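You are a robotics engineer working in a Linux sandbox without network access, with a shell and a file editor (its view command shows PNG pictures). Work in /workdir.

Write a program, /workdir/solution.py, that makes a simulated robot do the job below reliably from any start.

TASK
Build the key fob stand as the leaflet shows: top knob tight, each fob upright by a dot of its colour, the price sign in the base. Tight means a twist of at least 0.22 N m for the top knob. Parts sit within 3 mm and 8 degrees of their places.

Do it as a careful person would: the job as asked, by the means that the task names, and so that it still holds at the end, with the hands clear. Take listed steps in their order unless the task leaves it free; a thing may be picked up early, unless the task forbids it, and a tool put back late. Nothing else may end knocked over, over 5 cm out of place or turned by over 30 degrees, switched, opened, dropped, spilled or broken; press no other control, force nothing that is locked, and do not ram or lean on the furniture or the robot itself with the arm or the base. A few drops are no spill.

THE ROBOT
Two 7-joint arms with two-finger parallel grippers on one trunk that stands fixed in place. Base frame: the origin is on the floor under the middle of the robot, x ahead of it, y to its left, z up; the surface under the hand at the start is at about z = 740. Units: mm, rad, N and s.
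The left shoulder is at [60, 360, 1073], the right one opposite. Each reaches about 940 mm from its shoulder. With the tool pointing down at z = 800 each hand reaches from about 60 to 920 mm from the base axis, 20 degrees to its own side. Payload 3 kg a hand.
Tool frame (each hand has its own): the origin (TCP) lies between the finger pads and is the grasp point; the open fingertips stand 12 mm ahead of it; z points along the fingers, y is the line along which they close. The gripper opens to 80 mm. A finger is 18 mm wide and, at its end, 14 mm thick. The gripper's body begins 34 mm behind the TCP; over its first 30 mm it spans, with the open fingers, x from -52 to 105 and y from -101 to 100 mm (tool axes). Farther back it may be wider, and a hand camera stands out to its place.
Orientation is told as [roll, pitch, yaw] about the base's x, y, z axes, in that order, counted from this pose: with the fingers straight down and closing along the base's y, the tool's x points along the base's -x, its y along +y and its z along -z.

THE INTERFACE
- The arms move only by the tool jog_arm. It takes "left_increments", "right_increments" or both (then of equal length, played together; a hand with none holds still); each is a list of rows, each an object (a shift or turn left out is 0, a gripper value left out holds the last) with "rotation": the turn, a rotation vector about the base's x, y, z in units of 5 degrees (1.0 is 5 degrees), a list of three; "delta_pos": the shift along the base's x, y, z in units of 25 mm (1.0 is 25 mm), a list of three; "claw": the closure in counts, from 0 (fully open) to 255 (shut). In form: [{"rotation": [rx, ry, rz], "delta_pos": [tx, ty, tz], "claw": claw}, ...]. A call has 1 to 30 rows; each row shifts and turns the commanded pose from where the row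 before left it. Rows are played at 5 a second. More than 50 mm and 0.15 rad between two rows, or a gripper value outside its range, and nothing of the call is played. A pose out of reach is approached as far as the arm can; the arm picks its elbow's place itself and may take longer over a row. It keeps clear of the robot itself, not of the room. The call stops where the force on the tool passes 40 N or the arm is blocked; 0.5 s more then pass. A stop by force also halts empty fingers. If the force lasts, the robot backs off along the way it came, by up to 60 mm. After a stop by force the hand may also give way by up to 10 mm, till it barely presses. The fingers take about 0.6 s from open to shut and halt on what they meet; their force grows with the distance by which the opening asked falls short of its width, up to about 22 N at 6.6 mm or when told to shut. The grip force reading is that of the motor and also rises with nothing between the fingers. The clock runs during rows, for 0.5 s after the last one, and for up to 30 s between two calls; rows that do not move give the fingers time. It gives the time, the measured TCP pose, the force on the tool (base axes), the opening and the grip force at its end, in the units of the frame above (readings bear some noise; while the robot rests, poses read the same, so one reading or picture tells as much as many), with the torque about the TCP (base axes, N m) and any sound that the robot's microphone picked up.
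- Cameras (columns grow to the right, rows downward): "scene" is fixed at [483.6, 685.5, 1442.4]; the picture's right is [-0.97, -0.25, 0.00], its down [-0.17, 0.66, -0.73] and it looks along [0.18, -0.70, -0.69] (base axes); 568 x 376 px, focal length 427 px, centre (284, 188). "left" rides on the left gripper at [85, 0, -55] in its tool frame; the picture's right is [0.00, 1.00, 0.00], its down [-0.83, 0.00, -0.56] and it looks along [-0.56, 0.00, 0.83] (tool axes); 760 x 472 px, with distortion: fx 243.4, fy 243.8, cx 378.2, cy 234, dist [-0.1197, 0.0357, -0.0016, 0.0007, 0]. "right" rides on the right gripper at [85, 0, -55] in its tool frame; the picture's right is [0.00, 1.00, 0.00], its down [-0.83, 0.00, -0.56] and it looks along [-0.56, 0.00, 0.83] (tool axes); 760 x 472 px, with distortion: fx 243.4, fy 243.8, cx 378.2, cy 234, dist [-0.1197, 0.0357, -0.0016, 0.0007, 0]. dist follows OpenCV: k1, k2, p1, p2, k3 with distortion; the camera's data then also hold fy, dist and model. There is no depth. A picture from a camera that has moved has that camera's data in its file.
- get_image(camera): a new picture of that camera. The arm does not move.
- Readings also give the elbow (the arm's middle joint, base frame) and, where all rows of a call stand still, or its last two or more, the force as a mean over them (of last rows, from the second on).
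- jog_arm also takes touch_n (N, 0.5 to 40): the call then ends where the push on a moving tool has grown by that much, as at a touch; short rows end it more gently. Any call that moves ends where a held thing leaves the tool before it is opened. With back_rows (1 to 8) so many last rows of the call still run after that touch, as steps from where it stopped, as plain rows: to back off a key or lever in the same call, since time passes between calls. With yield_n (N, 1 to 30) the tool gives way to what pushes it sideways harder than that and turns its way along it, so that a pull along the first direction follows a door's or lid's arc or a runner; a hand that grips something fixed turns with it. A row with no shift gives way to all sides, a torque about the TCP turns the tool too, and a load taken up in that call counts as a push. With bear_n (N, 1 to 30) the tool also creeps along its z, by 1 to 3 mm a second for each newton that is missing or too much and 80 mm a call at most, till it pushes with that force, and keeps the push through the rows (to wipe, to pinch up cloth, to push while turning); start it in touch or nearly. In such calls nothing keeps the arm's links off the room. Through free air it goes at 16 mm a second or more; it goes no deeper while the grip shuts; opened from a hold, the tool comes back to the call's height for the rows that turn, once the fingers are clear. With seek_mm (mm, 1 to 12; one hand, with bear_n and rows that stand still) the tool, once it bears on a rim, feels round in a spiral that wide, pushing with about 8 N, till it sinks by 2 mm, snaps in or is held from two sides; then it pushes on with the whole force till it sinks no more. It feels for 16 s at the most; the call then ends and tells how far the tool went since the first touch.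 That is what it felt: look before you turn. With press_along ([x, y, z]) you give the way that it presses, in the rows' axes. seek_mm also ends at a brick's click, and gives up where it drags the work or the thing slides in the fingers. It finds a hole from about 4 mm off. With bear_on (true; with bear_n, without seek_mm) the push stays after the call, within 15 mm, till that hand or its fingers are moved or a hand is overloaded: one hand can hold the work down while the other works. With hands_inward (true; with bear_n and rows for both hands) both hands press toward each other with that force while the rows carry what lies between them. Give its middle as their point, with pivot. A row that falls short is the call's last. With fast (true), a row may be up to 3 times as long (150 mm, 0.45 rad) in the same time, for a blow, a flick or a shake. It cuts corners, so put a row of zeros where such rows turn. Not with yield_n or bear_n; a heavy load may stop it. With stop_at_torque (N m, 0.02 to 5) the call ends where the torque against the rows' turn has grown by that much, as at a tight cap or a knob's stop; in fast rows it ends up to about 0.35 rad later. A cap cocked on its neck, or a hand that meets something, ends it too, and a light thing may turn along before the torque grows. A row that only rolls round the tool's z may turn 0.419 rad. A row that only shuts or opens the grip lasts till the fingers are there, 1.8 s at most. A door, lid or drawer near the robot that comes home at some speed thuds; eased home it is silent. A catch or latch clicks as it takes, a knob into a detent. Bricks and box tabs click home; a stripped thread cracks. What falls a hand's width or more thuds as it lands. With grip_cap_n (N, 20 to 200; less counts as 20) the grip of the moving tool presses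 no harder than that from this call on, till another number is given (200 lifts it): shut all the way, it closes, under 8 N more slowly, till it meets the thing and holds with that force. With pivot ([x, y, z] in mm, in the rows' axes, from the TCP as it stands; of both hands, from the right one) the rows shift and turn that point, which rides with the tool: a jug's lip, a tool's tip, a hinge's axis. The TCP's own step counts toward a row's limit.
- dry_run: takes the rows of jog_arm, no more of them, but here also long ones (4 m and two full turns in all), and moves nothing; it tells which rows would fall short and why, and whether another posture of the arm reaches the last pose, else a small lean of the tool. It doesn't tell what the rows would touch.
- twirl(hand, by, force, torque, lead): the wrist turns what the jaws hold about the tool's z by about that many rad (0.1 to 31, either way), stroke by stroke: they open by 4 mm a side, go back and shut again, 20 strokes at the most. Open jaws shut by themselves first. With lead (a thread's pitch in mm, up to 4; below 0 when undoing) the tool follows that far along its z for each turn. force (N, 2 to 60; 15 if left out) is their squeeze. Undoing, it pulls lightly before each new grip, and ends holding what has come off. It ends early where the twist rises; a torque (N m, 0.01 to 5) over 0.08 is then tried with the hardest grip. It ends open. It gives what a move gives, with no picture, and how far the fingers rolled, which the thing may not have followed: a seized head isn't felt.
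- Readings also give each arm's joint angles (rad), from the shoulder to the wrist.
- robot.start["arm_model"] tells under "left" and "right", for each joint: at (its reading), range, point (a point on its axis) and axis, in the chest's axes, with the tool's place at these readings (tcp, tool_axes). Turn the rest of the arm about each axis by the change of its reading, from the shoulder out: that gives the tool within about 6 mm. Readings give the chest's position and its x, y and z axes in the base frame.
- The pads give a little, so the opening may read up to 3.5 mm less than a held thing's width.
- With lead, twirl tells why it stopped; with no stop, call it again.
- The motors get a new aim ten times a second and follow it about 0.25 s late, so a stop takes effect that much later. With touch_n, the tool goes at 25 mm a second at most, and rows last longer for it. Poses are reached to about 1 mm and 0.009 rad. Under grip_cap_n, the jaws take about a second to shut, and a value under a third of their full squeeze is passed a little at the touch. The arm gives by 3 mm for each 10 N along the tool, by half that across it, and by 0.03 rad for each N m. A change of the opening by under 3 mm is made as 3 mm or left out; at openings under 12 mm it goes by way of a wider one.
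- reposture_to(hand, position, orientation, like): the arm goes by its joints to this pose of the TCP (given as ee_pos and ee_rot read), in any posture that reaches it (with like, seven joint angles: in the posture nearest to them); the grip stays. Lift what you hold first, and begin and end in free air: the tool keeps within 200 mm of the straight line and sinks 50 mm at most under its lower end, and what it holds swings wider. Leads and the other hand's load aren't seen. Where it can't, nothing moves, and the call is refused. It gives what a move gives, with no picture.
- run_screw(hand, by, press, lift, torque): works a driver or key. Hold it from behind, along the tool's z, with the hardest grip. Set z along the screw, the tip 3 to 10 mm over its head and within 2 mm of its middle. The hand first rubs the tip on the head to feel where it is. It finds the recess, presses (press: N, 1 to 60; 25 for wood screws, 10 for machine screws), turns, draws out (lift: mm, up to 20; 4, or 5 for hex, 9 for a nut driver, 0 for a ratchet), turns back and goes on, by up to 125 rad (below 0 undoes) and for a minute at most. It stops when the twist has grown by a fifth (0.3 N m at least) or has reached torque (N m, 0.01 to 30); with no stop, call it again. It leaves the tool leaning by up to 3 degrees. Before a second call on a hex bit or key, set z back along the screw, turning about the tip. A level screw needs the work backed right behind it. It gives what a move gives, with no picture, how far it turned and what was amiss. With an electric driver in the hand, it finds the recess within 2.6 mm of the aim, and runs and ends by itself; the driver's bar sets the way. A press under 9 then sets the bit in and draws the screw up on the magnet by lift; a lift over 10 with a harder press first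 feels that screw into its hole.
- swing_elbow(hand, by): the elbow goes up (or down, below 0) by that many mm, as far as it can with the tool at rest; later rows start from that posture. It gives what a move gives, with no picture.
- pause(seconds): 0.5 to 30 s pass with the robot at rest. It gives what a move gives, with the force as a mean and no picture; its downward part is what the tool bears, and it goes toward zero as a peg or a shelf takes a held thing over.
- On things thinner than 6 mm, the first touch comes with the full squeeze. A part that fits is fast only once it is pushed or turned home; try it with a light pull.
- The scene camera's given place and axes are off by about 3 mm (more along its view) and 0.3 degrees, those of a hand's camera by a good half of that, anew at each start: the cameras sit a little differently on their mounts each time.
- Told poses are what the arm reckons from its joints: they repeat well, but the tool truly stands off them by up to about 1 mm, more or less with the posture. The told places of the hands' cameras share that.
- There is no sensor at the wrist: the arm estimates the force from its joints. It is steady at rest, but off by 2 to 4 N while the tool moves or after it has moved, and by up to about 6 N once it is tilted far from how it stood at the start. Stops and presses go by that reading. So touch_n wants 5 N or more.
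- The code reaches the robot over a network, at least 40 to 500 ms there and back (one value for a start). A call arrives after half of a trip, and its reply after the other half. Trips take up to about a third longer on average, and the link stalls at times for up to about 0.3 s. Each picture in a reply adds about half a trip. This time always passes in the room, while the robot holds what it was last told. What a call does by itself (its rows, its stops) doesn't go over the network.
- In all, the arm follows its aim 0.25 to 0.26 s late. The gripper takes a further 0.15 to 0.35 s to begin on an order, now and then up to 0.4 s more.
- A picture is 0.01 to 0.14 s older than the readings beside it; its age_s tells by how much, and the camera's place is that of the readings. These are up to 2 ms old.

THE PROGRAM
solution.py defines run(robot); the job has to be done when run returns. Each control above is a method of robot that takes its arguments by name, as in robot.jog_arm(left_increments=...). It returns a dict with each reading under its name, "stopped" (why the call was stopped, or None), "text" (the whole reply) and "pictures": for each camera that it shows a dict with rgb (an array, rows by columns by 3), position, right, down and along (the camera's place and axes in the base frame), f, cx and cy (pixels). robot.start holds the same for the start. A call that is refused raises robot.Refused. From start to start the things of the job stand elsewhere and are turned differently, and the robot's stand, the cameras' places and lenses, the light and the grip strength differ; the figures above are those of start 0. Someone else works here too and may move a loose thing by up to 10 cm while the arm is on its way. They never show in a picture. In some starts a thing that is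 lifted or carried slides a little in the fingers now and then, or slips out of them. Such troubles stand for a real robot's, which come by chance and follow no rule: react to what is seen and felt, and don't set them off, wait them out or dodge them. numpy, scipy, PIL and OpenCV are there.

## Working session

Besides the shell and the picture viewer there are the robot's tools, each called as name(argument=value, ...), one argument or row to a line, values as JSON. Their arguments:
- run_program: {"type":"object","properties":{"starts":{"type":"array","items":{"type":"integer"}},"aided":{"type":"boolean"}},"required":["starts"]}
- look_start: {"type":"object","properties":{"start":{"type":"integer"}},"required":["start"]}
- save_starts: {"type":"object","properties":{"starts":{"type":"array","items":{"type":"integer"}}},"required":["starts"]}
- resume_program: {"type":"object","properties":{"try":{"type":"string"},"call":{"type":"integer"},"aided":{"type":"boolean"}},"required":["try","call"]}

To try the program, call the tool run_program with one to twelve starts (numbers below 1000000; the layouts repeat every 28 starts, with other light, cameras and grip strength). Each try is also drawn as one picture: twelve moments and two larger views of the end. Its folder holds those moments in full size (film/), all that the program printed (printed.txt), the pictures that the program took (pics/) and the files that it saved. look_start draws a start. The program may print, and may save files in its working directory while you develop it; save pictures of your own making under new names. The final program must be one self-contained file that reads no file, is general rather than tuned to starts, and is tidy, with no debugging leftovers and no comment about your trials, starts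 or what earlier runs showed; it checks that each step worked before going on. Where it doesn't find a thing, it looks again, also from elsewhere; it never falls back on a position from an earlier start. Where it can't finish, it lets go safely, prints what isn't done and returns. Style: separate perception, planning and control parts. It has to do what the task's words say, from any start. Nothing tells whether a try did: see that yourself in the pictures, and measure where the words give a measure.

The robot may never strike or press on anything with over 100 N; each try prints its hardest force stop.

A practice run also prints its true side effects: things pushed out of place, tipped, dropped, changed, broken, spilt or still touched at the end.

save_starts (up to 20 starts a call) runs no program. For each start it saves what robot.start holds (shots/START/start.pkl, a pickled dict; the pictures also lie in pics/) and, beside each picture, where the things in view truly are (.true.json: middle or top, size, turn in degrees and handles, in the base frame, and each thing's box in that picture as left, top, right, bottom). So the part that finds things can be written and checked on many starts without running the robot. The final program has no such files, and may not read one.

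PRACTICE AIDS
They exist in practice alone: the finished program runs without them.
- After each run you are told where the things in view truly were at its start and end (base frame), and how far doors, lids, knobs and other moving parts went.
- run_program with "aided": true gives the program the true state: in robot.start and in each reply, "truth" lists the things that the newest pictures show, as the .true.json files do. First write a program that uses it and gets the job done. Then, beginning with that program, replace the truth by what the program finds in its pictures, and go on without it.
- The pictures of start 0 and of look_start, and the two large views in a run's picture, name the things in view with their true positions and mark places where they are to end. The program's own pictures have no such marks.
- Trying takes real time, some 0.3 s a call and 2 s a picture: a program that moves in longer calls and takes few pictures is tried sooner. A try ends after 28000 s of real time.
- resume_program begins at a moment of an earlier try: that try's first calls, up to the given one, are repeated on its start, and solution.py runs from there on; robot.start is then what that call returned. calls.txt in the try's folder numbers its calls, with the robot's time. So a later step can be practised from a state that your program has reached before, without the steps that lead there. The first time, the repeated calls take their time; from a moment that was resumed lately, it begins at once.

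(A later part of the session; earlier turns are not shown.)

```bash
cd /workdir; ls; wc -l src/*; cat src/d_control.py
```

```text
data
dev
pics
runs
runs_mock
shots
solution.py
src
src_028
start0
tmp
   372 src/a_model.py
   609 src/b_perception.py
   625 src/c_planning.py
   173 src/d_control.py
   372 src/e_job.py
  2151 total
# =============================================================================
# Control
# =============================================================================

ROWS_PER_CALL = 30
STRIDE = 45.0   # mm a row
TOUCH = 6.0     # N
REST_JOINTS = [-0.5, -0.6, 0.0, 2.6, 0.0, 1.1, -0.5]    # rad


class Setback(Exception):
    """A step has not worked out. `lost` is a thing whose place is no longer known."""

    def __init__(self, reason, lost=None):
        super().__init__(reason)
        self.lost = lost


class Blocked(Setback):
    """The hand has not got to where it was to go."""


class Arm:
    """One arm with its gripper and camera. What it holds moves along with it."""

    def __init__(self, robot, side):
        self.robot, self.side = robot, side
        self.load, self.grip, self.load_width = None, None, 0.0
        self.read(robot.start)
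        self.aim = self.pose
        self.camera = Camera(robot.start["pictures"][side], self.pose)
        self.shoulder = (np.array(robot.start["arm_model"][side]["point"][0]) @ robot.start["chest axes"]
                         + robot.start["chest position"])
        self.rest_pose = tool_pose((390, 540 * np.sign(self.shoulder[1]), TABLE_Z + 340))

    def read(self, reply, aim=None):
        """Takes in the reply to a call whose rows lead to `aim`; gives the reason for a stop, if there is one."""
        attitude = Rotation.from_euler("xyz", reply[f"{self.side}_ee_rot"]).as_rotvec(degrees=True)
        self.pose = motion(np.r_[reply[f"{self.side}_ee_pos"], attitude]) @ TOOL_DOWN
        self.opening, self.twist = reply[f"{self.side}_width"], reply[f"{self.side}_wrist_torque"][2]
        self.swivel = abs(np.degrees(reply[f"{self.side}_joint angles"][2]))
        stopped = reply["stopped"] or ""
        if aim is None or stopped and "row's line" not in stopped:
            aim = self.pose
        elif stopped:
            along = unit(aim[:3, 3] - self.aim[:3, 3])
            aim = shift(*along * (along @ (self.pose[:3, 3] - aim[:3, 3]))) @ aim
        # Rows count from the commanded pose, which is not told. The measured pose scatters around it.
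        offset, spin = step_between(np.eye(4), inverse(aim) @ self.pose)
        self.aim = aim @ motion(np.r_[offset, spin] * (0.3 if self.is_at(aim, 1.5, 0.7) else 1))
        if self.load:
            self.load.move_to(self.pose @ inverse(self.grip))
            if self.opening < self.load_width - 4:
                lost, self.load = self.load, None
                raise Setback(f"the {lost.name} has slipped from the fingers", lost)
        return stopped

    def is_at(self, pose, distance=4.0, angle=2.5):
        offset, spin = step_between(self.pose, pose)
        return length(offset) < distance and length(spin) < angle

    def call(self, control, **arguments):
        try:
            return getattr(self.robot, control)(**arguments)
        except self.robot.Refused as refusal:
            raise Setback(f"the robot refuses {control} ({refusal})") from refusal

    def picture(self):
        return self.call("get_image", camera=self.side)["pictures"][self.side], self.opening

    def look(self):
        return self.camera.view(*self.picture())

    def rows(self, poses, **extra):
        steps = [step_between(*pair) for pair in zip([self.aim, *poses], poses)]
        rows = [{"delta_pos": (offset / 25).tolist(), "rotation": (spin / 5).tolist()} for offset, spin in steps]
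        return {f"{self.side}_increments": [row | extra for row in rows]}

    def play(self, poses, **options):
        """Sends a row for each pose; gives the reason for a stop, if there is one."""
        while poses:
            poses = self.path(poses[:1], 49, swing=8.4)[:-1] + poses
            batch, poses = poses[:ROWS_PER_CALL], poses[ROWS_PER_CALL:]
            stopped = self.read(self.call("jog_arm", **self.rows(batch), **options), batch[-1])
            if stopped or not self.is_at(batch[-1], 30, 10):
                return stopped or "out of reach"
        return ""

    def drive_fingers(self, opening):
        self.read(self.call("jog_arm", **self.rows([self.aim], claw=round(255 * (1 - opening / 80)))), self.aim)

    def unwind(self):
        """Brings the elbow, which creeps aside in the course of work, upright again at the rest pose."""
        self.read(self.call("reposture_to", hand=self.side, position=self.rest_pose[:3, 3].tolist(),
                            orientation=[0, 0, 0], like=REST_JOINTS))

    def path(self, corners, stride, **options):
        return [pose for pair in zip([self.aim, *corners], corners)
                for pose in Reach(self.shoulder).between(*pair, stride, **options)]

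    def can_follow(self, corners):
        poses = self.path(corners, 50, swing=12)
        poses = poses[::-(len(poses) // ROWS_PER_CALL + 1)][::-1]
        return not poses or "fall short" not in self.call("dry_run", **self.rows(poses))["text"]

    def follow(self, poses):
        """Goes through free air, a row for each pose."""
        stopped = self.play(poses)
        if poses and not stopped and not self.is_at(poses[-1], 1.5, 0.7):
            stopped = self.play(self.path(poses[-1:], 10, eased=True))
        if stopped or poses and not self.is_at(poses[-1]):
            raise Blocked(f"the {self.side} arm has not got to its aim ({stopped or 'out of reach'})")

    def move(self, corners, stride=STRIDE, swing=7.5):
        self.follow(self.path(corners, stride, swing=swing, eased=True))

    def feel(self, pose, stride, touch=TOUCH):
        """Goes toward the pose until something is in the way; gives the height that is left."""
        for _ in range(4):
            before = self.pose[2, 3]
            stopped = self.play(self.path([pose], stride), touch_n=touch)
            left = self.pose[2, 3] - pose[2, 3]
            if not stopped or left < 1.5 or before - self.pose[2, 3] < 3:
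                break
            # The force reading drifts on the way, so a touch counts once it comes twice at one place.
            self.play([raised(self.aim, 2)])
        return left

    def open(self, opening):
        """Lets go of the load, if there is one."""
        self.load = None
        if abs(self.opening - opening) > 2:
            self.drive_fingers(opening)

    def grasp(self, body, hold):
        """Shuts the fingers on a body; they centre it, so only offsets along their faces remain."""
        offset, spin = step_between(np.eye(4), inverse(body.pose @ hold.pose) @ self.pose)
        self.drive_fingers(0)
        if not (-3.5 < self.opening - hold.width < 1.5 if hold.final else self.opening > hold.width / 2):
            self.open(hold.opening)
            raise Blocked(f"the fingers have missed the {body.name}", body)
        self.carry(body, hold.pose @ motion(np.r_[offset, spin] * (1, 0, 1, 0, 1, 0)))

    def carry(self, body, grip):
        self.load, self.grip, self.load_width = body, grip, self.opening
        body.move_to(self.pose @ inverse(grip))

    def run_down(self, body):
        """Turns the body between the fingers along a 1 mm thread; tells whether it has met its seat."""
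        stopped = self.read(self.call("twirl", hand=self.side, by=31, force=30, torque=0.2, lead=1.0))
        if "nothing" in stopped:
            raise Setback(f"the {body.name} is not between the fingers", body)
        return bool(stopped)

    def wring(self, pose, torque):
        """Turns clockwise while pressing down, which keeps the work from turning; tells whether the torque is met."""
        idle, opening = [self.twist], self.opening
        self.move([pose])
        idle.append(self.twist)
        self.drive_fingers(0)
        self.play([self.aim] * 8, bear_n=15)
        rest, twists, met = np.median(idle + [self.twist]), [0.0] * 4, False
        while not met and len(twists) < 20:
            if self.play([self.aim @ turn("z", angle) for angle in (2, 4, 4, 4)], bear_n=15):
                break
            twists.append(self.twist - rest)
            # Weak fingers slide round before the full torque is reached, so a lasting smaller one counts too.
            met = np.mean(twists[-2:]) >= torque or np.mean(twists[-5:]) >= 0.7 * torque
        self.aim = self.pose
        self.open(opening)
        return met
```

```bash
cd /workdir; cat src/e_job.py | head -420
```

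```text
# =============================================================================
# The job
# =============================================================================

PATIENCE = 14           # steps in a row that may seat nothing
KNOB_TORQUE = 0.45      # N m
SURVEY_SPOTS = {"left": ((540, 170), (700, 130), (740, 400), (540, 470)),
                "right": ((540, -130), (700, -70), (740, -330), (540, -430))}
# Where to feel for a hole that was missed, in mm along the part's own axes.
PECKS = ((0, 0), (0.8, 0), (-0.8, 0), (0, 0.9), (0, -0.9), (1.6, 0), (-1.6, 0), (0.8, 0.9), (-0.8, 0.9),
         (0.8, -0.9), (-0.8, -0.9), (2.4, 0), (-2.4, 0))


class Job:
    def __init__(self, robot):
        self.arms = {side: Arm(robot, side) for side in ("left", "right")}
        self.bench = Bench()
        self.planner = Planner(self.bench, {side: arm.shoulder for side, arm in self.arms.items()})
        self.seats = all_seats(self.bench)
        self.seated = {}        # the parts that are in place, each with its seat
        self.lost = []          # things that have to be looked for
        self.ways_back = {}     # how to put back each part that has been taken up
        self.knob_tight = False

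    @property
    def to_place(self):
        return [part for part in self.bench.parts if part not in self.seated]

    def free_seats(self, name):
        return [seat for seat in self.seats[name] if seat not in self.seated.values()]

    # ---- the steps of the leaflet ----

    def build(self):
        self.survey()
        most, idle = 0, 0
        while self.to_place:
            try:
                self.recover()
                self.next_step()
            except Setback as setback:
                print(f"Trying again, as {setback}.")
                self.note_lost(setback.lost)
            most, idle = (len(self.seated), 0) if len(self.seated) > most else (most, idle + 1)
            if idle > PATIENCE:
                raise Setback("the work does not get on")

    def next_step(self):
        if self.bench.knob in self.seated and not self.knob_tight:
            return self.tighten_knob()
        for name in dict.fromkeys(part.name for part in self.to_place):
            parts = sorted((part for part in self.to_place if part.name == name), key=lambda part: not part.tipped)
            on_post = parts[0] in self.bench.stack
            actions = [self.bring, self.move_base_for if on_post else self.move_stand_for]
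            if on_post and not parts[0].tipped:
                actions.reverse()
            if any(action(part) for action, part in itertools.product(actions, parts)):
                return
            if on_post:
                break
        if self.to_place:
            raise Setback(f"no arm can take the {self.to_place[0].name} to its place", self.to_place[0])

    def bring(self, part):
        """Takes a part to its seat or to a better place on the table, if an arm can."""
        seats = self.free_seats(part.name)
        transfer = self.choose(self.planner.transfers(part, seats)) or self.choose(self.planner.relays(part, seats))
        if transfer:
            with self.learning(self.arms[transfer.side], transfer):
                self.carry_out(self.arms[transfer.side], transfer)
        return bool(transfer)

    def tighten_knob(self):
        base, knob = self.bench.base, self.bench.knob
        side, hold = self.planner.knob_grip()
        arm, pose = self.arms[side], levelled(base.pose) @ hold.pose
        self.reach_for(arm, base, hold)
        tight = any(arm.run_down(knob) and arm.wring(shift(*arm.pose[:3, 3] - pose[:3, 3]) @ pose, KNOB_TORQUE)
                    for _ in range(7))
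        self.withdraw(arm)
        knob.move_to(self.seated[knob].pose(-KNOB_THREAD))
        if not tight:
            raise Setback("the knob does not come tight")
        self.confirm(arm, knob)
        self.knob_tight = True

    # ---- looking ----

    def survey(self):
        for height in (325, 290, 360):
            views = []
            for side, arm in self.arms.items():
                self.overhead(arm, tool_pose((*arm.pose[:2, 3], TABLE_Z + height)))
                self.overhead(arm, arm.rest_pose)
            for side, arm in self.arms.items():
                shots = []
                for spot in SURVEY_SPOTS[side]:
                    self.overhead(arm, tool_pose((*spot, TABLE_Z + height)))
                    shots.append(arm.picture())
                self.overhead(arm, arm.rest_pose)
                arm.camera.calibrate(shots)
                views += [arm.camera.view(*shot) for shot in shots]
            missing = self.bench.survey(views)
            if not missing:
                return
        raise Setback("these are not to be seen: " + ", ".join(thing.name for thing in missing))

    def views_of(self, point, above):
        """Pictures of a point from one side after the other."""
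        sides = sorted(self.arms, key=lambda side: length(self.arms[side].shoulder - point))
        for side, aside in itertools.product(sides, (0, 60, -60, 120, -120)):
            arm = self.arms[side]
            if self.try_travel(arm, self.planner.viewpoint(side, point, aside, 30, above)):
                arm.open(80)
                yield arm.look()

    def find(self, body):
        """Looks for a body around the place where it last was, and then from close by."""
        views, around = [], np.r_[body.middle[:2], TABLE_Z]
        for view in self.views_of(around, 170):
            views.append(view)
            if len(views) >= 2 and self.bench.search(body, views, around, 200 + 40 * len(views)):
                closer = list(itertools.islice(self.views_of(body.middle, 90), 3)) if body.tipped else []
                if not closer or self.bench.search(body, closer, body.middle, 60):
                    return
        raise Setback(f"the {body.name} is not to be seen")

    def measure(self, arm, body):
        """Measures a body from where the hand is."""
        view, whole = arm.look(), self.bench.whole_of(body)
        if not self.bench.refine(whole, [view]):
            raise Setback(f"the {whole.name} is not where it was", whole)
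        # What sits on another thing may be hidden by its neighbours; it is known well enough from that thing.
        if body is not whole and not self.bench.refine(body, [view]) and body.tipped:
            raise Setback(f"the {body.name} is not where it was", body)
        return view

    def confirm(self, arm, part):
        """Makes sure that a part sits where it was put."""
        if part in self.bench.stack:
            self.travel(arm, self.planner.viewpoint(arm.side, part.middle))
        views = itertools.chain([arm.look()], itertools.islice(self.views_of(part.middle, 120), 2))
        if not any(self.bench.sits(part, view) for view in views):
            raise Setback(f"the {part.name} does not sit in its place", part)

    # ---- after a setback ----

    @contextmanager
    def learning(self, arm, transfer):
        """Where the hand is blocked in a transfer, the planner is told to try another way next time."""
        pick, place = transfer.pick_pose(), transfer.place_pose()
        try:
            yield
        except Blocked:
            self.planner.avoid(arm.side, place if arm.load else pick)
            raise

    def note_lost(self, body):
        for one in (self.bench.whole_of(body), body) if body else ():
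            if one not in self.lost:
                self.lost.append(one)

    def recover(self):
        self.free_hands()
        while self.lost:
            body = self.lost[0]
            self.find(body)
            self.lost.remove(body)
            self.seated.pop(body, None)
            for seat in self.free_seats(body.name) if body in self.bench.parts else ():
                if seat.holds(body):
                    self.seated[body] = seat
                    self.bench.set_host(body, seat.host)
        self.knob_tight &= self.bench.knob in self.seated

    def free_hands(self):
        """Puts what a hand holds back where it came from or, failing that, on a free spot."""
        for arm in self.arms.values():
            transfer = self.ways_back.pop(arm.load, None)
            if arm.load in self.bench.parts and not transfer:
                self.note_lost(arm.load)
                transfer = self.planner.way_down(arm.side, arm.load, Hold(arm.grip, round(arm.load_width)))
            if transfer:
                with self.learning(arm, transfer):
                    arm.follow(self.planner.carry_route(transfer, arm.aim))
                    self.insert(arm, transfer)
        self.lower_loads()

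    def lower_loads(self):
        """Sets what a hand holds straight down on whatever is under it."""
        for arm in self.arms.values():
            if arm.load:
                self.note_lost(arm.load)
                arm.feel(raised(arm.aim, TABLE_Z - 4 - arm.load.surface(8)[:, 2].min()), 4, 14)
                arm.open(min(arm.opening + FINGER_ROOM, 80))
                self.withdraw(arm)

    # ---- moving about ----

    def overhead(self, arm, pose):
        if not arm.is_at(pose):
            arm.move([pose])

    def route(self, arm, pose):
        return self.planner.route(arm.side, arm.aim, pose, arm.opening)

    def make_way_for(self, arm):
        """Sends the other arm to rest, and this one too if its elbow has crept far aside."""
        for other in sorted(self.arms.values(), key=lambda other: other is arm):
            if other is not arm or other.swivel > 55:
                if not other.is_at(other.rest_pose):
                    other.move(self.route(other, other.rest_pose))
                if other.swivel > 22:
                    other.unwind()

    def travel(self, arm, pose):
        self.make_way_for(arm)
        arm.move(self.route(arm, pose))

    def try_travel(self, arm, pose):
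        self.make_way_for(arm)
        possible = arm.can_follow(self.route(arm, pose))
        if possible:
            self.travel(arm, pose)
        return possible

    def withdraw(self, arm):
        arm.move([self.planner.hover(arm.aim, round(arm.opening))], 15)

    # ---- handling the parts ----

    def choose(self, transfers):
        """The first of these transfers that the robot says it can follow."""
        for transfer in transfers[:12]:
            arm, pick = self.arms[transfer.side], transfer.pick_pose()
            self.make_way_for(arm)
            approach = self.route(arm, pick)
            way = self.planner.carry_route(transfer, raised(pick, self.planner.lift(transfer.part)))
            if arm.can_follow(approach) and arm.can_follow(approach + way + [transfer.place_pose()]):
                return transfer
        return None

    def carry_out(self, arm, transfer):
        part, seat = transfer.part, transfer.seat
        hides_view = "tier" in part.name
        if hides_view and seat.host:
            self.travel(arm, transfer.ready_pose())
            self.measure(arm, seat.host)
        self.reach_for(arm, part, transfer.hold)
        lifted = raised(arm.aim, self.planner.lift(part))
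        way = self.planner.carry_route(transfer, lifted)
        self.ways_back[part] = self.planner.way_back(transfer)
        arm.grasp(part, transfer.hold)
        self.bench.set_host(part, None)
        arm.move([lifted], 6)
        arm.follow(way)
        if seat.host:
            grip = self.bench.grip_seen(part, arm.look() if hides_view else self.measure(arm, seat.host), arm.grip)
            if grip is None:
                del self.ways_back[part]
                raise Setback(f"the {part.name} has shifted in the fingers")
            arm.carry(part, grip)
        self.insert(arm, transfer)
        if seat.host:
            self.confirm(arm, part)
            self.seated[part] = seat
        elif not seat.steady:
            self.note_lost(part)

    def reach_for(self, arm, body, hold):
        """Brings the open fingers around a body, after a look at it from just above."""
        self.travel(arm, self.planner.hover(body.pose @ hold.pose, hold.opening))
        arm.open(hold.opening)
        gone = self.bench.missing(self.measure(arm, body))
        if gone:
            raise Setback(f"the {gone[0].name} has been moved", gone[0])
        pose = (body.pose if body.tipped else levelled(body.pose)) @ hold.pose
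        arm.move([raised(pose, arm.aim[2, 3] - pose[2, 3])])
        if hold.shallow:
            left = arm.feel(raised(pose, -3), 1.5) - 3
            body.move_to(raised(body.pose, left + TIP_CLEARANCE))
            arm.move([raised(arm.aim, TIP_CLEARANCE)])
        else:
            left = arm.feel(pose, 5, 9)
        if left > 3:
            self.withdraw(arm)
            raise Blocked(f"something is in the way of the fingers at the {body.name}", body)

    def insert(self, arm, transfer):
        """Lowers the load into its seat, feeling about for the hole if need be, and lets go."""
        part, seat = transfer.part, transfer.seat
        rim = 0.0
        for peck in PECKS:
            seated = seat.pose() @ transfer.twin @ shift(*peck) @ arm.grip
            arm.move([raised(seated, arm.aim[2, 3] - seated[2, 3])])
            left = arm.feel(raised(seated, seat.entry - 12 if seat.slides else -3), 1.5 if transfer.hold.shallow else 3)
            if left < max(7, min(rim - 3, 11)) or not seat.entry:
                break
            rim = rim or left
            arm.play([raised(arm.aim, 4)])
        else:
            arm.move([transfer.ready_pose()], 6)
            raise Blocked(f"the {part.name} does not go into its place", part)
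        if seat.slides:
            arm.feel(raised(seated, transfer.drop), 5, 9)
        arm.open(transfer.hold.opening)
        part.move_to(righted(part, seat.pose() @ transfer.twin))
        self.bench.set_host(part, seat.host)
        self.withdraw(arm)

    # ---- handling the stand ----

    def move_base_for(self, part):
        """Moves the base by its post, if that makes the rest of the stack easier."""
        base, stack = self.bench.base, self.bench.stack
        spot = self.planner.better_spot(stack[stack.index(part):])
        if spot is None:
            return False
        goal = shift(*(spot - base.pose[:2, 3])) @ base.pose
        for side, grip in self.planner.post_grips(goal)[:12]:
            arm = self.arms[side]
            self.make_way_for(arm)
            if arm.can_follow(self.route(arm, base.pose @ grip) + [goal @ grip]):
                self.shift_stand(arm, Hold(grip, base.grip_width), goal)
                return True
        return False

    def move_stand_for(self, part):
        """Moves and turns the stand by its knob, if that brings the part or its seat within reach."""
        base = self.bench.base
        names = dict.fromkeys(other.name for other in [part, *self.to_place])
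        goal = self.planner.stand_goal(part, [self.free_seats(name) for name in names])
        if goal is not None:
            clockwise = wrap(bearing(base.pose[:3, 0]) - bearing(goal[:3, 0]) - 170) + 170
            side, hold = self.planner.knob_grip(clockwise, goal[:2, 3])
            self.shift_stand(self.arms[side], hold, goal)
        return goal is not None

    def shift_stand(self, arm, hold, goal):
        """Lifts the stand a little and sets it down at the goal."""
        base = self.bench.base
        self.reach_for(arm, base, hold)
        height = arm.pose[2, 3]
        arm.grasp(base, hold)
        end = goal @ arm.grip
        end = raised(end, height - end[2, 3])
        arm.move([raised(arm.aim, STAND_LIFT + 3), raised(end, STAND_LIFT + 3)], 10, 5)
        arm.feel(raised(end, -3), 3, 14)
        arm.open(hold.opening)
        base.move_to(goal)
        self.withdraw(arm)
        self.travel(arm, self.planner.viewpoint(arm.side, base.middle))
        self.measure(arm, base)

    def finish(self):
        """Lets go of everything and takes the hands clear."""
        for step in (self.free_hands, self.lower_loads, lambda: self.make_way_for(None)):
            try:
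                step()
            except Setback as setback:
                print(f"On the way out, {setback}.")


def run(robot):
    job = Job(robot)
    try:
        job.build()
    except Setback as setback:
        print(f"Stopped, as {setback}.")
    job.finish()
    undone = [f"{part.name} not in place" for part in job.to_place] + ["knob not tight"] * (not job.knob_tight)
    print("Not done: " + ", ".join(undone) + "." if undone else "The key fob stand is built.")
```

```bash
cd /workdir; cat src/c_planning.py | head -330
```

```text
# =============================================================================
# Planning
# =============================================================================

TOOL_DOWN = np.diag([-1.0, 1.0, -1.0, 1.0])
FINGER_ROOM = 14.0      # the fingers open this much wider than what they take
UPRIGHT_REACH = 780.0   # from the shoulder, of an upright tool at the height of the knob
LOOSE_HEIGHT = 66.0     # an empty hand stays this high, as loose parts may have been moved
LIMB_RADIUS = 57.0      # room for the forearm around its middle
TIP_CLEARANCE = 0.5     # of the fingertips over what a thin part lies on
STAND_MOVE_COST, RELAY_COST, DEAD_END_COST = 30.0, 25.0, 150.0
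STAND_LIFT = 12.0
STAND_SWEEP = 165.0     # free radius that the base needs to turn about its post


def tool_pose(position, yaw=0.0, pitch=0.0):
    """With a positive pitch the hand leans so that its camera is on top."""
    return shift(*position) @ turn("z", yaw) @ turn("y", pitch) @ TOOL_DOWN


def lean_of(poses):
    """The shortest rotation from straight down to the way that the tool points."""
    pointing = poses[..., :3, 2]
    angle = np.arccos(np.clip(-pointing[..., 2:], -1, 1))
    return Rotation.from_rotvec(unit(np.cross(-UP, pointing)) * angle)


def at_least(pose, height):
    return raised(pose, max(height - pose[2, 3], 0))


def excess(value, start, scale):
    return (np.maximum(value - start, 0) / scale) ** 2


def ticks(first, second, spacing, below, above):
    """Evenly spaced values that take in the two given, and go on below and above them."""
    low, high = sorted((first, second))
    return np.r_[low - np.arange(below, 0, -spacing), np.linspace(low, high, int((high - low) / spacing) + 2),
                 high + np.arange(spacing, above + 1, spacing)]


def cheapest_way(costs, travel_costs, start, end):
    """The cheapest way from cell to cell of a grid; steps along its first two axes cost extra."""
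    costs, travel_costs = np.float32(costs), np.float32(travel_costs)
    to_go, news = np.full_like(costs, np.inf), 0.0
    to_go[end] = 0
    while news < to_go[start]:
        in_place = ndimage.minimum_filter(to_go, (1, 1, 3, 3))
        better = costs + np.minimum(in_place, ndimage.minimum_filter(in_place, (3, 3, 1, 1)) + travel_costs)
        news, to_go = better[better < to_go].min(initial=np.inf), np.minimum(to_go, better)
    steps = np.array(sorted(itertools.product((-1, 0, 1), repeat=4), key=np.count_nonzero))
    way = [start]
    while way[-1] != end:
        around = np.clip(way[-1] + steps, 0, np.array(costs.shape) - 1)
        way.append(tuple(around[np.argmin(to_go[tuple(around.T)] + travel_costs[way[-1]] * steps[:, :2].any(1))]))
    return np.array(way)


def thinned(spots, costs, count):
    """The cheapest spots that lie well apart."""
    chosen = []
    for spot in spots[np.argsort(costs)]:
        if len(chosen) < count and all(length(spot - other) > 45 for other in chosen):
            chosen.append(spot)
    return chosen


class Reach:
    """The posture that an arm takes for a tool pose with its elbow up, and ways between poses."""
    UPPER_ARM, FOREARM, FOREARM_KINK, WRIST_OFFSET, TOOL_LENGTH = 326.6, 392.8, np.radians(12.1), 88.0, 207.0

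    def __init__(self, shoulder):
        self.shoulder = shoulder
        self.easy_yaw = -45.0 * np.sign(shoulder[1])

    def posture(self, poses):
        """The strain of each pose (infinite where it is out of reach) and points along the forearm."""
        pointing = poses[:, :3, 2]
        flange = poses[:, :3, 3] - self.TOOL_LENGTH * pointing
        offset = ahead = lean_of(poses).apply(unit((flange - self.shoulder) * (1, 1, 0)))
        for _ in range(6):
            wrist = flange - self.WRIST_OFFSET * offset
            span = wrist - self.shoulder
            stretch = length(span)
            corner = (self.FOREARM ** 2 + stretch ** 2 - self.UPPER_ARM ** 2) / (2 * self.FOREARM * stretch)
            slope = np.arcsin(span[:, 2] / stretch) - np.arccos(np.clip(corner, -1, 1)) - self.FOREARM_KINK
            forearm = np.cos(slope)[:, None] * unit(span * (1, 1, 0)) + np.outer(np.sin(slope), UP)
            aside = forearm - (forearm * pointing).sum(1, keepdims=True) * pointing
            forward = (unit(aside) * ahead).sum(1)
            offset = unit(offset + unit(np.where(forward > -0.3, 1, -1)[:, None] * aside + 0.15 * ahead))
        camera_side = -poses[:, :3, 0]
        yaw = np.arctan2((np.cross(camera_side, offset) * pointing).sum(1), (camera_side * offset).sum(1))
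        roll = np.abs(wrap(np.degrees(yaw) - self.easy_yaw))
        spare = self.UPPER_ARM + self.FOREARM - stretch
        strain = (excess(-spare, -45, 25) + excess(roll, 90, 60)
                  + np.minimum(excess(-length(aside), -0.5, 0.2) + excess(-forward, -0.4, 0.4), 4))
        strain[(spare < 4) | (roll > 155) | (pointing[:, 2] > -0.4)] = np.inf
        inward = np.cross(pointing, offset) * np.sign(self.shoulder[1])     # the forearm bulges to this side
        limb = ([flange] + [wrist - back * forearm for back in range(0, 300, 40)]
                + [wrist - back * forearm + bulge * inward for back, bulge in ((0, 70), (60, 62), (120, 45))])
        return strain, np.stack(limb, 1)

    def coordinates(self, pose):
        """Position, lean and yaw; the yaw is counted so that the wrist's limit lies at its ends."""
        lean = lean_of(pose)
        easy = bearing(pose[:3, 3] - self.shoulder) + self.easy_yaw
        yaw = bearing(lean.inv().apply(-pose[:3, 0]))
        return np.r_[pose[:3, 3], lean.as_rotvec(degrees=True), easy + wrap(yaw - easy)]

    @staticmethod
    def pose(coordinates):
        return motion(coordinates[:6]) @ tool_pose((0, 0, 0), coordinates[6])

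    @staticmethod
    def swing(change):
        return length(change[3:6]) + abs(change[6])

    def between(self, start, end, stride, swing=7.5, eased=False):
        """Poses from one pose to another, at most `stride` mm and `swing` degrees apart."""
        first, change = self.coordinates(start), self.coordinates(end) - self.coordinates(start)
        count = max(length(change[:3]) / stride, self.swing(change) / swing)
        if count < 1e-3:
            return []
        speeds = np.ones(int(np.ceil(count)))
        if eased and count > 0.3:
            speeds = np.r_[0.2, 0.6, speeds[1:], 0.6, 0.2]
        steps = first + np.outer(np.cumsum(speeds) / speeds.sum(), change)
        return [self.pose(step) for step in steps]


class Terrain:
    """A height map of all that stands on the table."""

    def __init__(self, bodies, clutter):
        self.known, self.clutter, self._maps = [], list(clutter), {}
        for body in bodies:
            for points in (apply(body.pose, solid.surface(8)) for solid in body.solids if not solid.is_mark):
                self.known.append((outline(points), points[:, 2].max()))

    def heights(self, margin, cluttered):
        if (margin, cluttered) not in self._maps:
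            heights = np.full(np.diff(WORK_AREA)[::2].astype(int), TABLE_Z, np.float32)
            for corners, top in sorted(self.known + self.clutter * cluttered, key=lambda patch: patch[1]):
                cells = [np.int32(np.round(8 * (corners - WORK_AREA[::2])[:, ::-1]))]
                cv2.fillPoly(heights, cells, float(top), shift=3)
                if margin:
                    cv2.polylines(heights, cells, True, float(top), int(2 * margin), shift=3)
            self._maps[margin, cluttered] = heights
        return self._maps[margin, cluttered]

    def depth(self, points, margin, cluttered=True):
        """How deep each set of points sticks in things that are grown sideways by the margin."""
        heights = self.heights(margin, cluttered)
        rows, columns = (np.clip((points[..., axis] + (0.5 - WORK_AREA[2 * axis])).astype(int), 0, size - 1)
                         for axis, size in enumerate(heights.shape))
        return (heights[rows, columns] - points[..., 2]).max(-1)


@lru_cache
def hand_points(opening, spacing):
    return make_hand(opening).surface(spacing)


@dataclass(eq=False)
class Seat:
    """A place for a part on its host, or on the table."""
    host: Body
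    local: np.ndarray
    entry: float = 0.0      # this far above its seat the part begins to engage
    slides: bool = False    # on the post it may slide the rest of the way by itself
    steady: bool = True     # the part stays there as it is put
    cost: float = 0.0

    def pose(self, above=0.0):
        """On a host it is upright, and in line with the point of entry."""
        if not self.host:
            return raised(self.local, above)
        return raised(levelled(self.host.pose @ self.local @ shift(z=self.entry)), above - self.entry)

    def holds(self, part):
        offset = part.pose[:3, 3] - self.pose()[:3, 3]
        return not part.tipped and length(offset[:2]) < 3 and -KNOB_THREAD - 3 < offset[2] < 3


@dataclass(eq=False)
class Hold:
    """A way for the fingers to hold a part."""
    pose: np.ndarray        # of the tool, in the part's frame
    width: float
    cost: float = 0.0
    final: bool = True      # it serves for setting the part in its seat
    shallow: bool = False   # the fingertips go down to what the part lies on
    room: float = FINGER_ROOM

    @property
    def opening(self):
        return min(self.width + self.room, 80)


@dataclass
class Transfer:
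    """One way for one arm to take a part to a seat."""
    cost: float
    side: str
    part: Body
    hold: Hold
    seat: Seat
    twin: np.ndarray        # the part's turn on its seat
    drop: float = 0.0       # how far above the seat it has to be let go

    def pick_pose(self):
        return self.part.pose @ self.hold.pose

    def place_pose(self):
        return self.seat.pose(self.drop) @ self.twin @ self.hold.pose

    def ready_pose(self):
        """Where the tool holds the part just above its seat."""
        clearance = STUD_TOP - POST_TOP + 10 if self.seat.slides else 15
        return raised(self.place_pose(), self.seat.entry - self.drop + clearance)


def twins(part):
    """The turns after which a part looks the same."""
    spins = [turn("z", angle) for angle in np.arange(0, 360, part.symmetry or 15)]
    return np.array(spins + [spin @ end_for_end(part) for spin in spins] * part.reversible)


def holds_for(part):
    """The holds for a part, leaving out their twins. One that has tipped over needs more of them."""
    width, point = part.grip_width, part.grip_height * UP
    pitches = (-24, -22, -27, -18, -45) if part.flat else (0, 15, 30, 38, 45, -15, -30)
    yaws = (0,) if part.flat else np.arange(0, part.symmetry or 15, 15)
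    holds = [Hold(tool_pose(point, yaw, pitch), width, abs(pitch) / 150) for yaw in yaws for pitch in pitches]
    if not part.tipped or len(yaws) > 1:
        return holds
    if not part.reversible:
        holds += [replace(hold, pose=end_for_end(part) @ hold.pose, final=False) for hold in holds]
    half_thickness, side_top = part.solids[0].half[0], part.solids[0].frame[2, 3] + part.solids[0].half[2]

    def standoff(pitch):
        tip = 12 * abs(np.sin(np.radians(pitch))) + 9 * abs(np.cos(np.radians(pitch)))
        return np.sign(pitch) * max(tip + (TIP_CLEARANCE if part.flat else 4) - half_thickness, 0)

    for pitch, room in itertools.product((-40, *range(-135, -29, 15), *range(30, 136, 15)), (FINGER_ROOM, 6)):
        for height in (side_top - (2 if part.flat else 8), side_top / 2):
            final = -45 <= pitch < 0 and height != side_top / 2
            holds.append(Hold(tool_pose((standoff(pitch), 0, height), 0, pitch), width, 1 + 3 * (room < FINGER_ROOM),
                              final, part.flat, room))
    if part.flat:
        holds += [Hold(tool_pose(point, 0, pitch), width, 0.5, pitch == -35) for pitch in (-35, *range(-90, 91, 30))]
        holds += [Hold(tool_pose(side_top * 0.7 * UP, 90, pitch) @ shift(z=-10), 2 * half_thickness, 6, False)
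                  for pitch in range(0, 360, 30)]
    lengthwise = shift(z=part.height / 2) @ turn("x", 90)
    pitches = (*range(-135, -44, 15), *range(45, 136, 15))
    return holds + [Hold(lengthwise @ tool_pose((standoff(pitch), 0, 0), 0, pitch), part.height, 5, False, part.flat)
                    for pitch in pitches if part.flat or abs(pitch) == 90]


def resting_attitudes(part, may_lie):
    """Attitudes in which to set a part down, and whether it stays so. From a steep one it falls flat."""
    headings = np.arange(0, part.symmetry or 1, 15)
    attitudes = [] if part.flat else [(turn("z", heading), True) for heading in headings]
    if part.flat or may_lie and not part.symmetry:
        slants = [turn("z", 68 * side) if part.flat else turn("y", 20 * side) for side in (0, -1, 1)]
        for heading, slant in itertools.product(range(0, 360, 20), slants):
            attitude = turn("z", heading) @ turn("y", 90) @ slant @ shift(z=-part.height / 2)
            lowest = apply(attitude @ inverse(part.pose), part.surface(4))[:, 2].min()
            attitudes.append((raised(attitude, -lowest), slant is slants[0]))
    return attitudes


def stack_seat(bench, part):
    foot = BASE_THICKNESS + sum(below.height for below in bench.stack[:bench.stack.index(part)])
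    if part is bench.knob:
        return Seat(bench.base, shift(z=foot + KNOB_THREAD), STUD_TOP - foot - KNOB_THREAD)
    return Seat(bench.base, shift(z=foot), POST_TOP - foot, slides=True)


def all_seats(bench):
    """The seats for each kind of part."""
    seats = {part.name: [stack_seat(bench, part)] for part in bench.stack}
    for colour, (tier, distance, _, first) in FOB_PLACES.items():
        slot = shift(distance, 0, DISC_THICKNESS - SLOT_DEPTH)
        seats[f"{colour} fob"] = [Seat(bench.named(tier), turn("z", angle) @ slot, SLOT_DEPTH)
                                  for angle in range(first, 360, 90)]
    return seats | {"sign": [Seat(bench.base, SIGN_SLOT, SLOT_DEPTH)]}


class Planner:
    """Chooses arms, grips, ways and places from what is known of the bench."""

    def __init__(self, bench, shoulders):
        self.bench = bench
        self.reach = {side: Reach(shoulder) for side, shoulder in shoulders.items()}
        self.failures = []

    def terrain(self, without=None):
        return Terrain(self.bench.besides(without), self.bench.clutter)

    def avoid(self, side, pose):
        self.failures.append((side, pose, self.bench.base.pose))

    def wariness(self, side, poses):
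        """The cost of poses like those that have failed while the stand stood where it is now."""
        def alike(first, second):
            return ((length(first[..., :3, 3] - second[:3, 3]) < 15)
                    & ((first[..., :3, :3] * second[:3, :3]).sum((-1, -2)) > 1 + 2 * np.cos(np.radians(10))))

        return sum(8.0 * alike(poses, pose) for one, pose, stand in self.failures
                   if one == side and alike(stand, self.bench.base.pose))

    def rate(self, poses, opening, terrain, rise=40.0):
        """For each arm, the cost of working at each pose and above it; infinite where it cannot."""
        costs = {side: np.full(poses.shape[:-2], np.inf) for side in self.reach}
        usable = (poses[..., 2, 2] < -0.4) & (np.abs(poses[..., 2, 1]) < 0.4)
        if not usable.any():
            return costs
        poses = poses[usable]
        hand = placed(poses, hand_points(opening, 8))
        crowding = sum(np.clip((terrain.depth(hand, margin) + 4) / 12, 0, 1) * weight
                       for margin, weight in ((4, 4.0), (12, 1.5), (25, 0.7)))
        crowding[terrain.depth(hand, 0, False) >= 0] = np.inf
        in_table = TABLE_Z - hand[..., 2].min(1)
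        close = np.isfinite(crowding) & (terrain.depth(hand, 4, False) > np.maximum(in_table + 0.1, -4))
        overlap = terrain.depth(placed(poses[close], hand_points(opening, 2.5)), 0, False)
        crowding[close] += np.where(overlap < 0, excess(overlap, -3, 2), np.inf)
        for side, reach in self.reach.items():
            strain, limb = reach.posture(poses)
```

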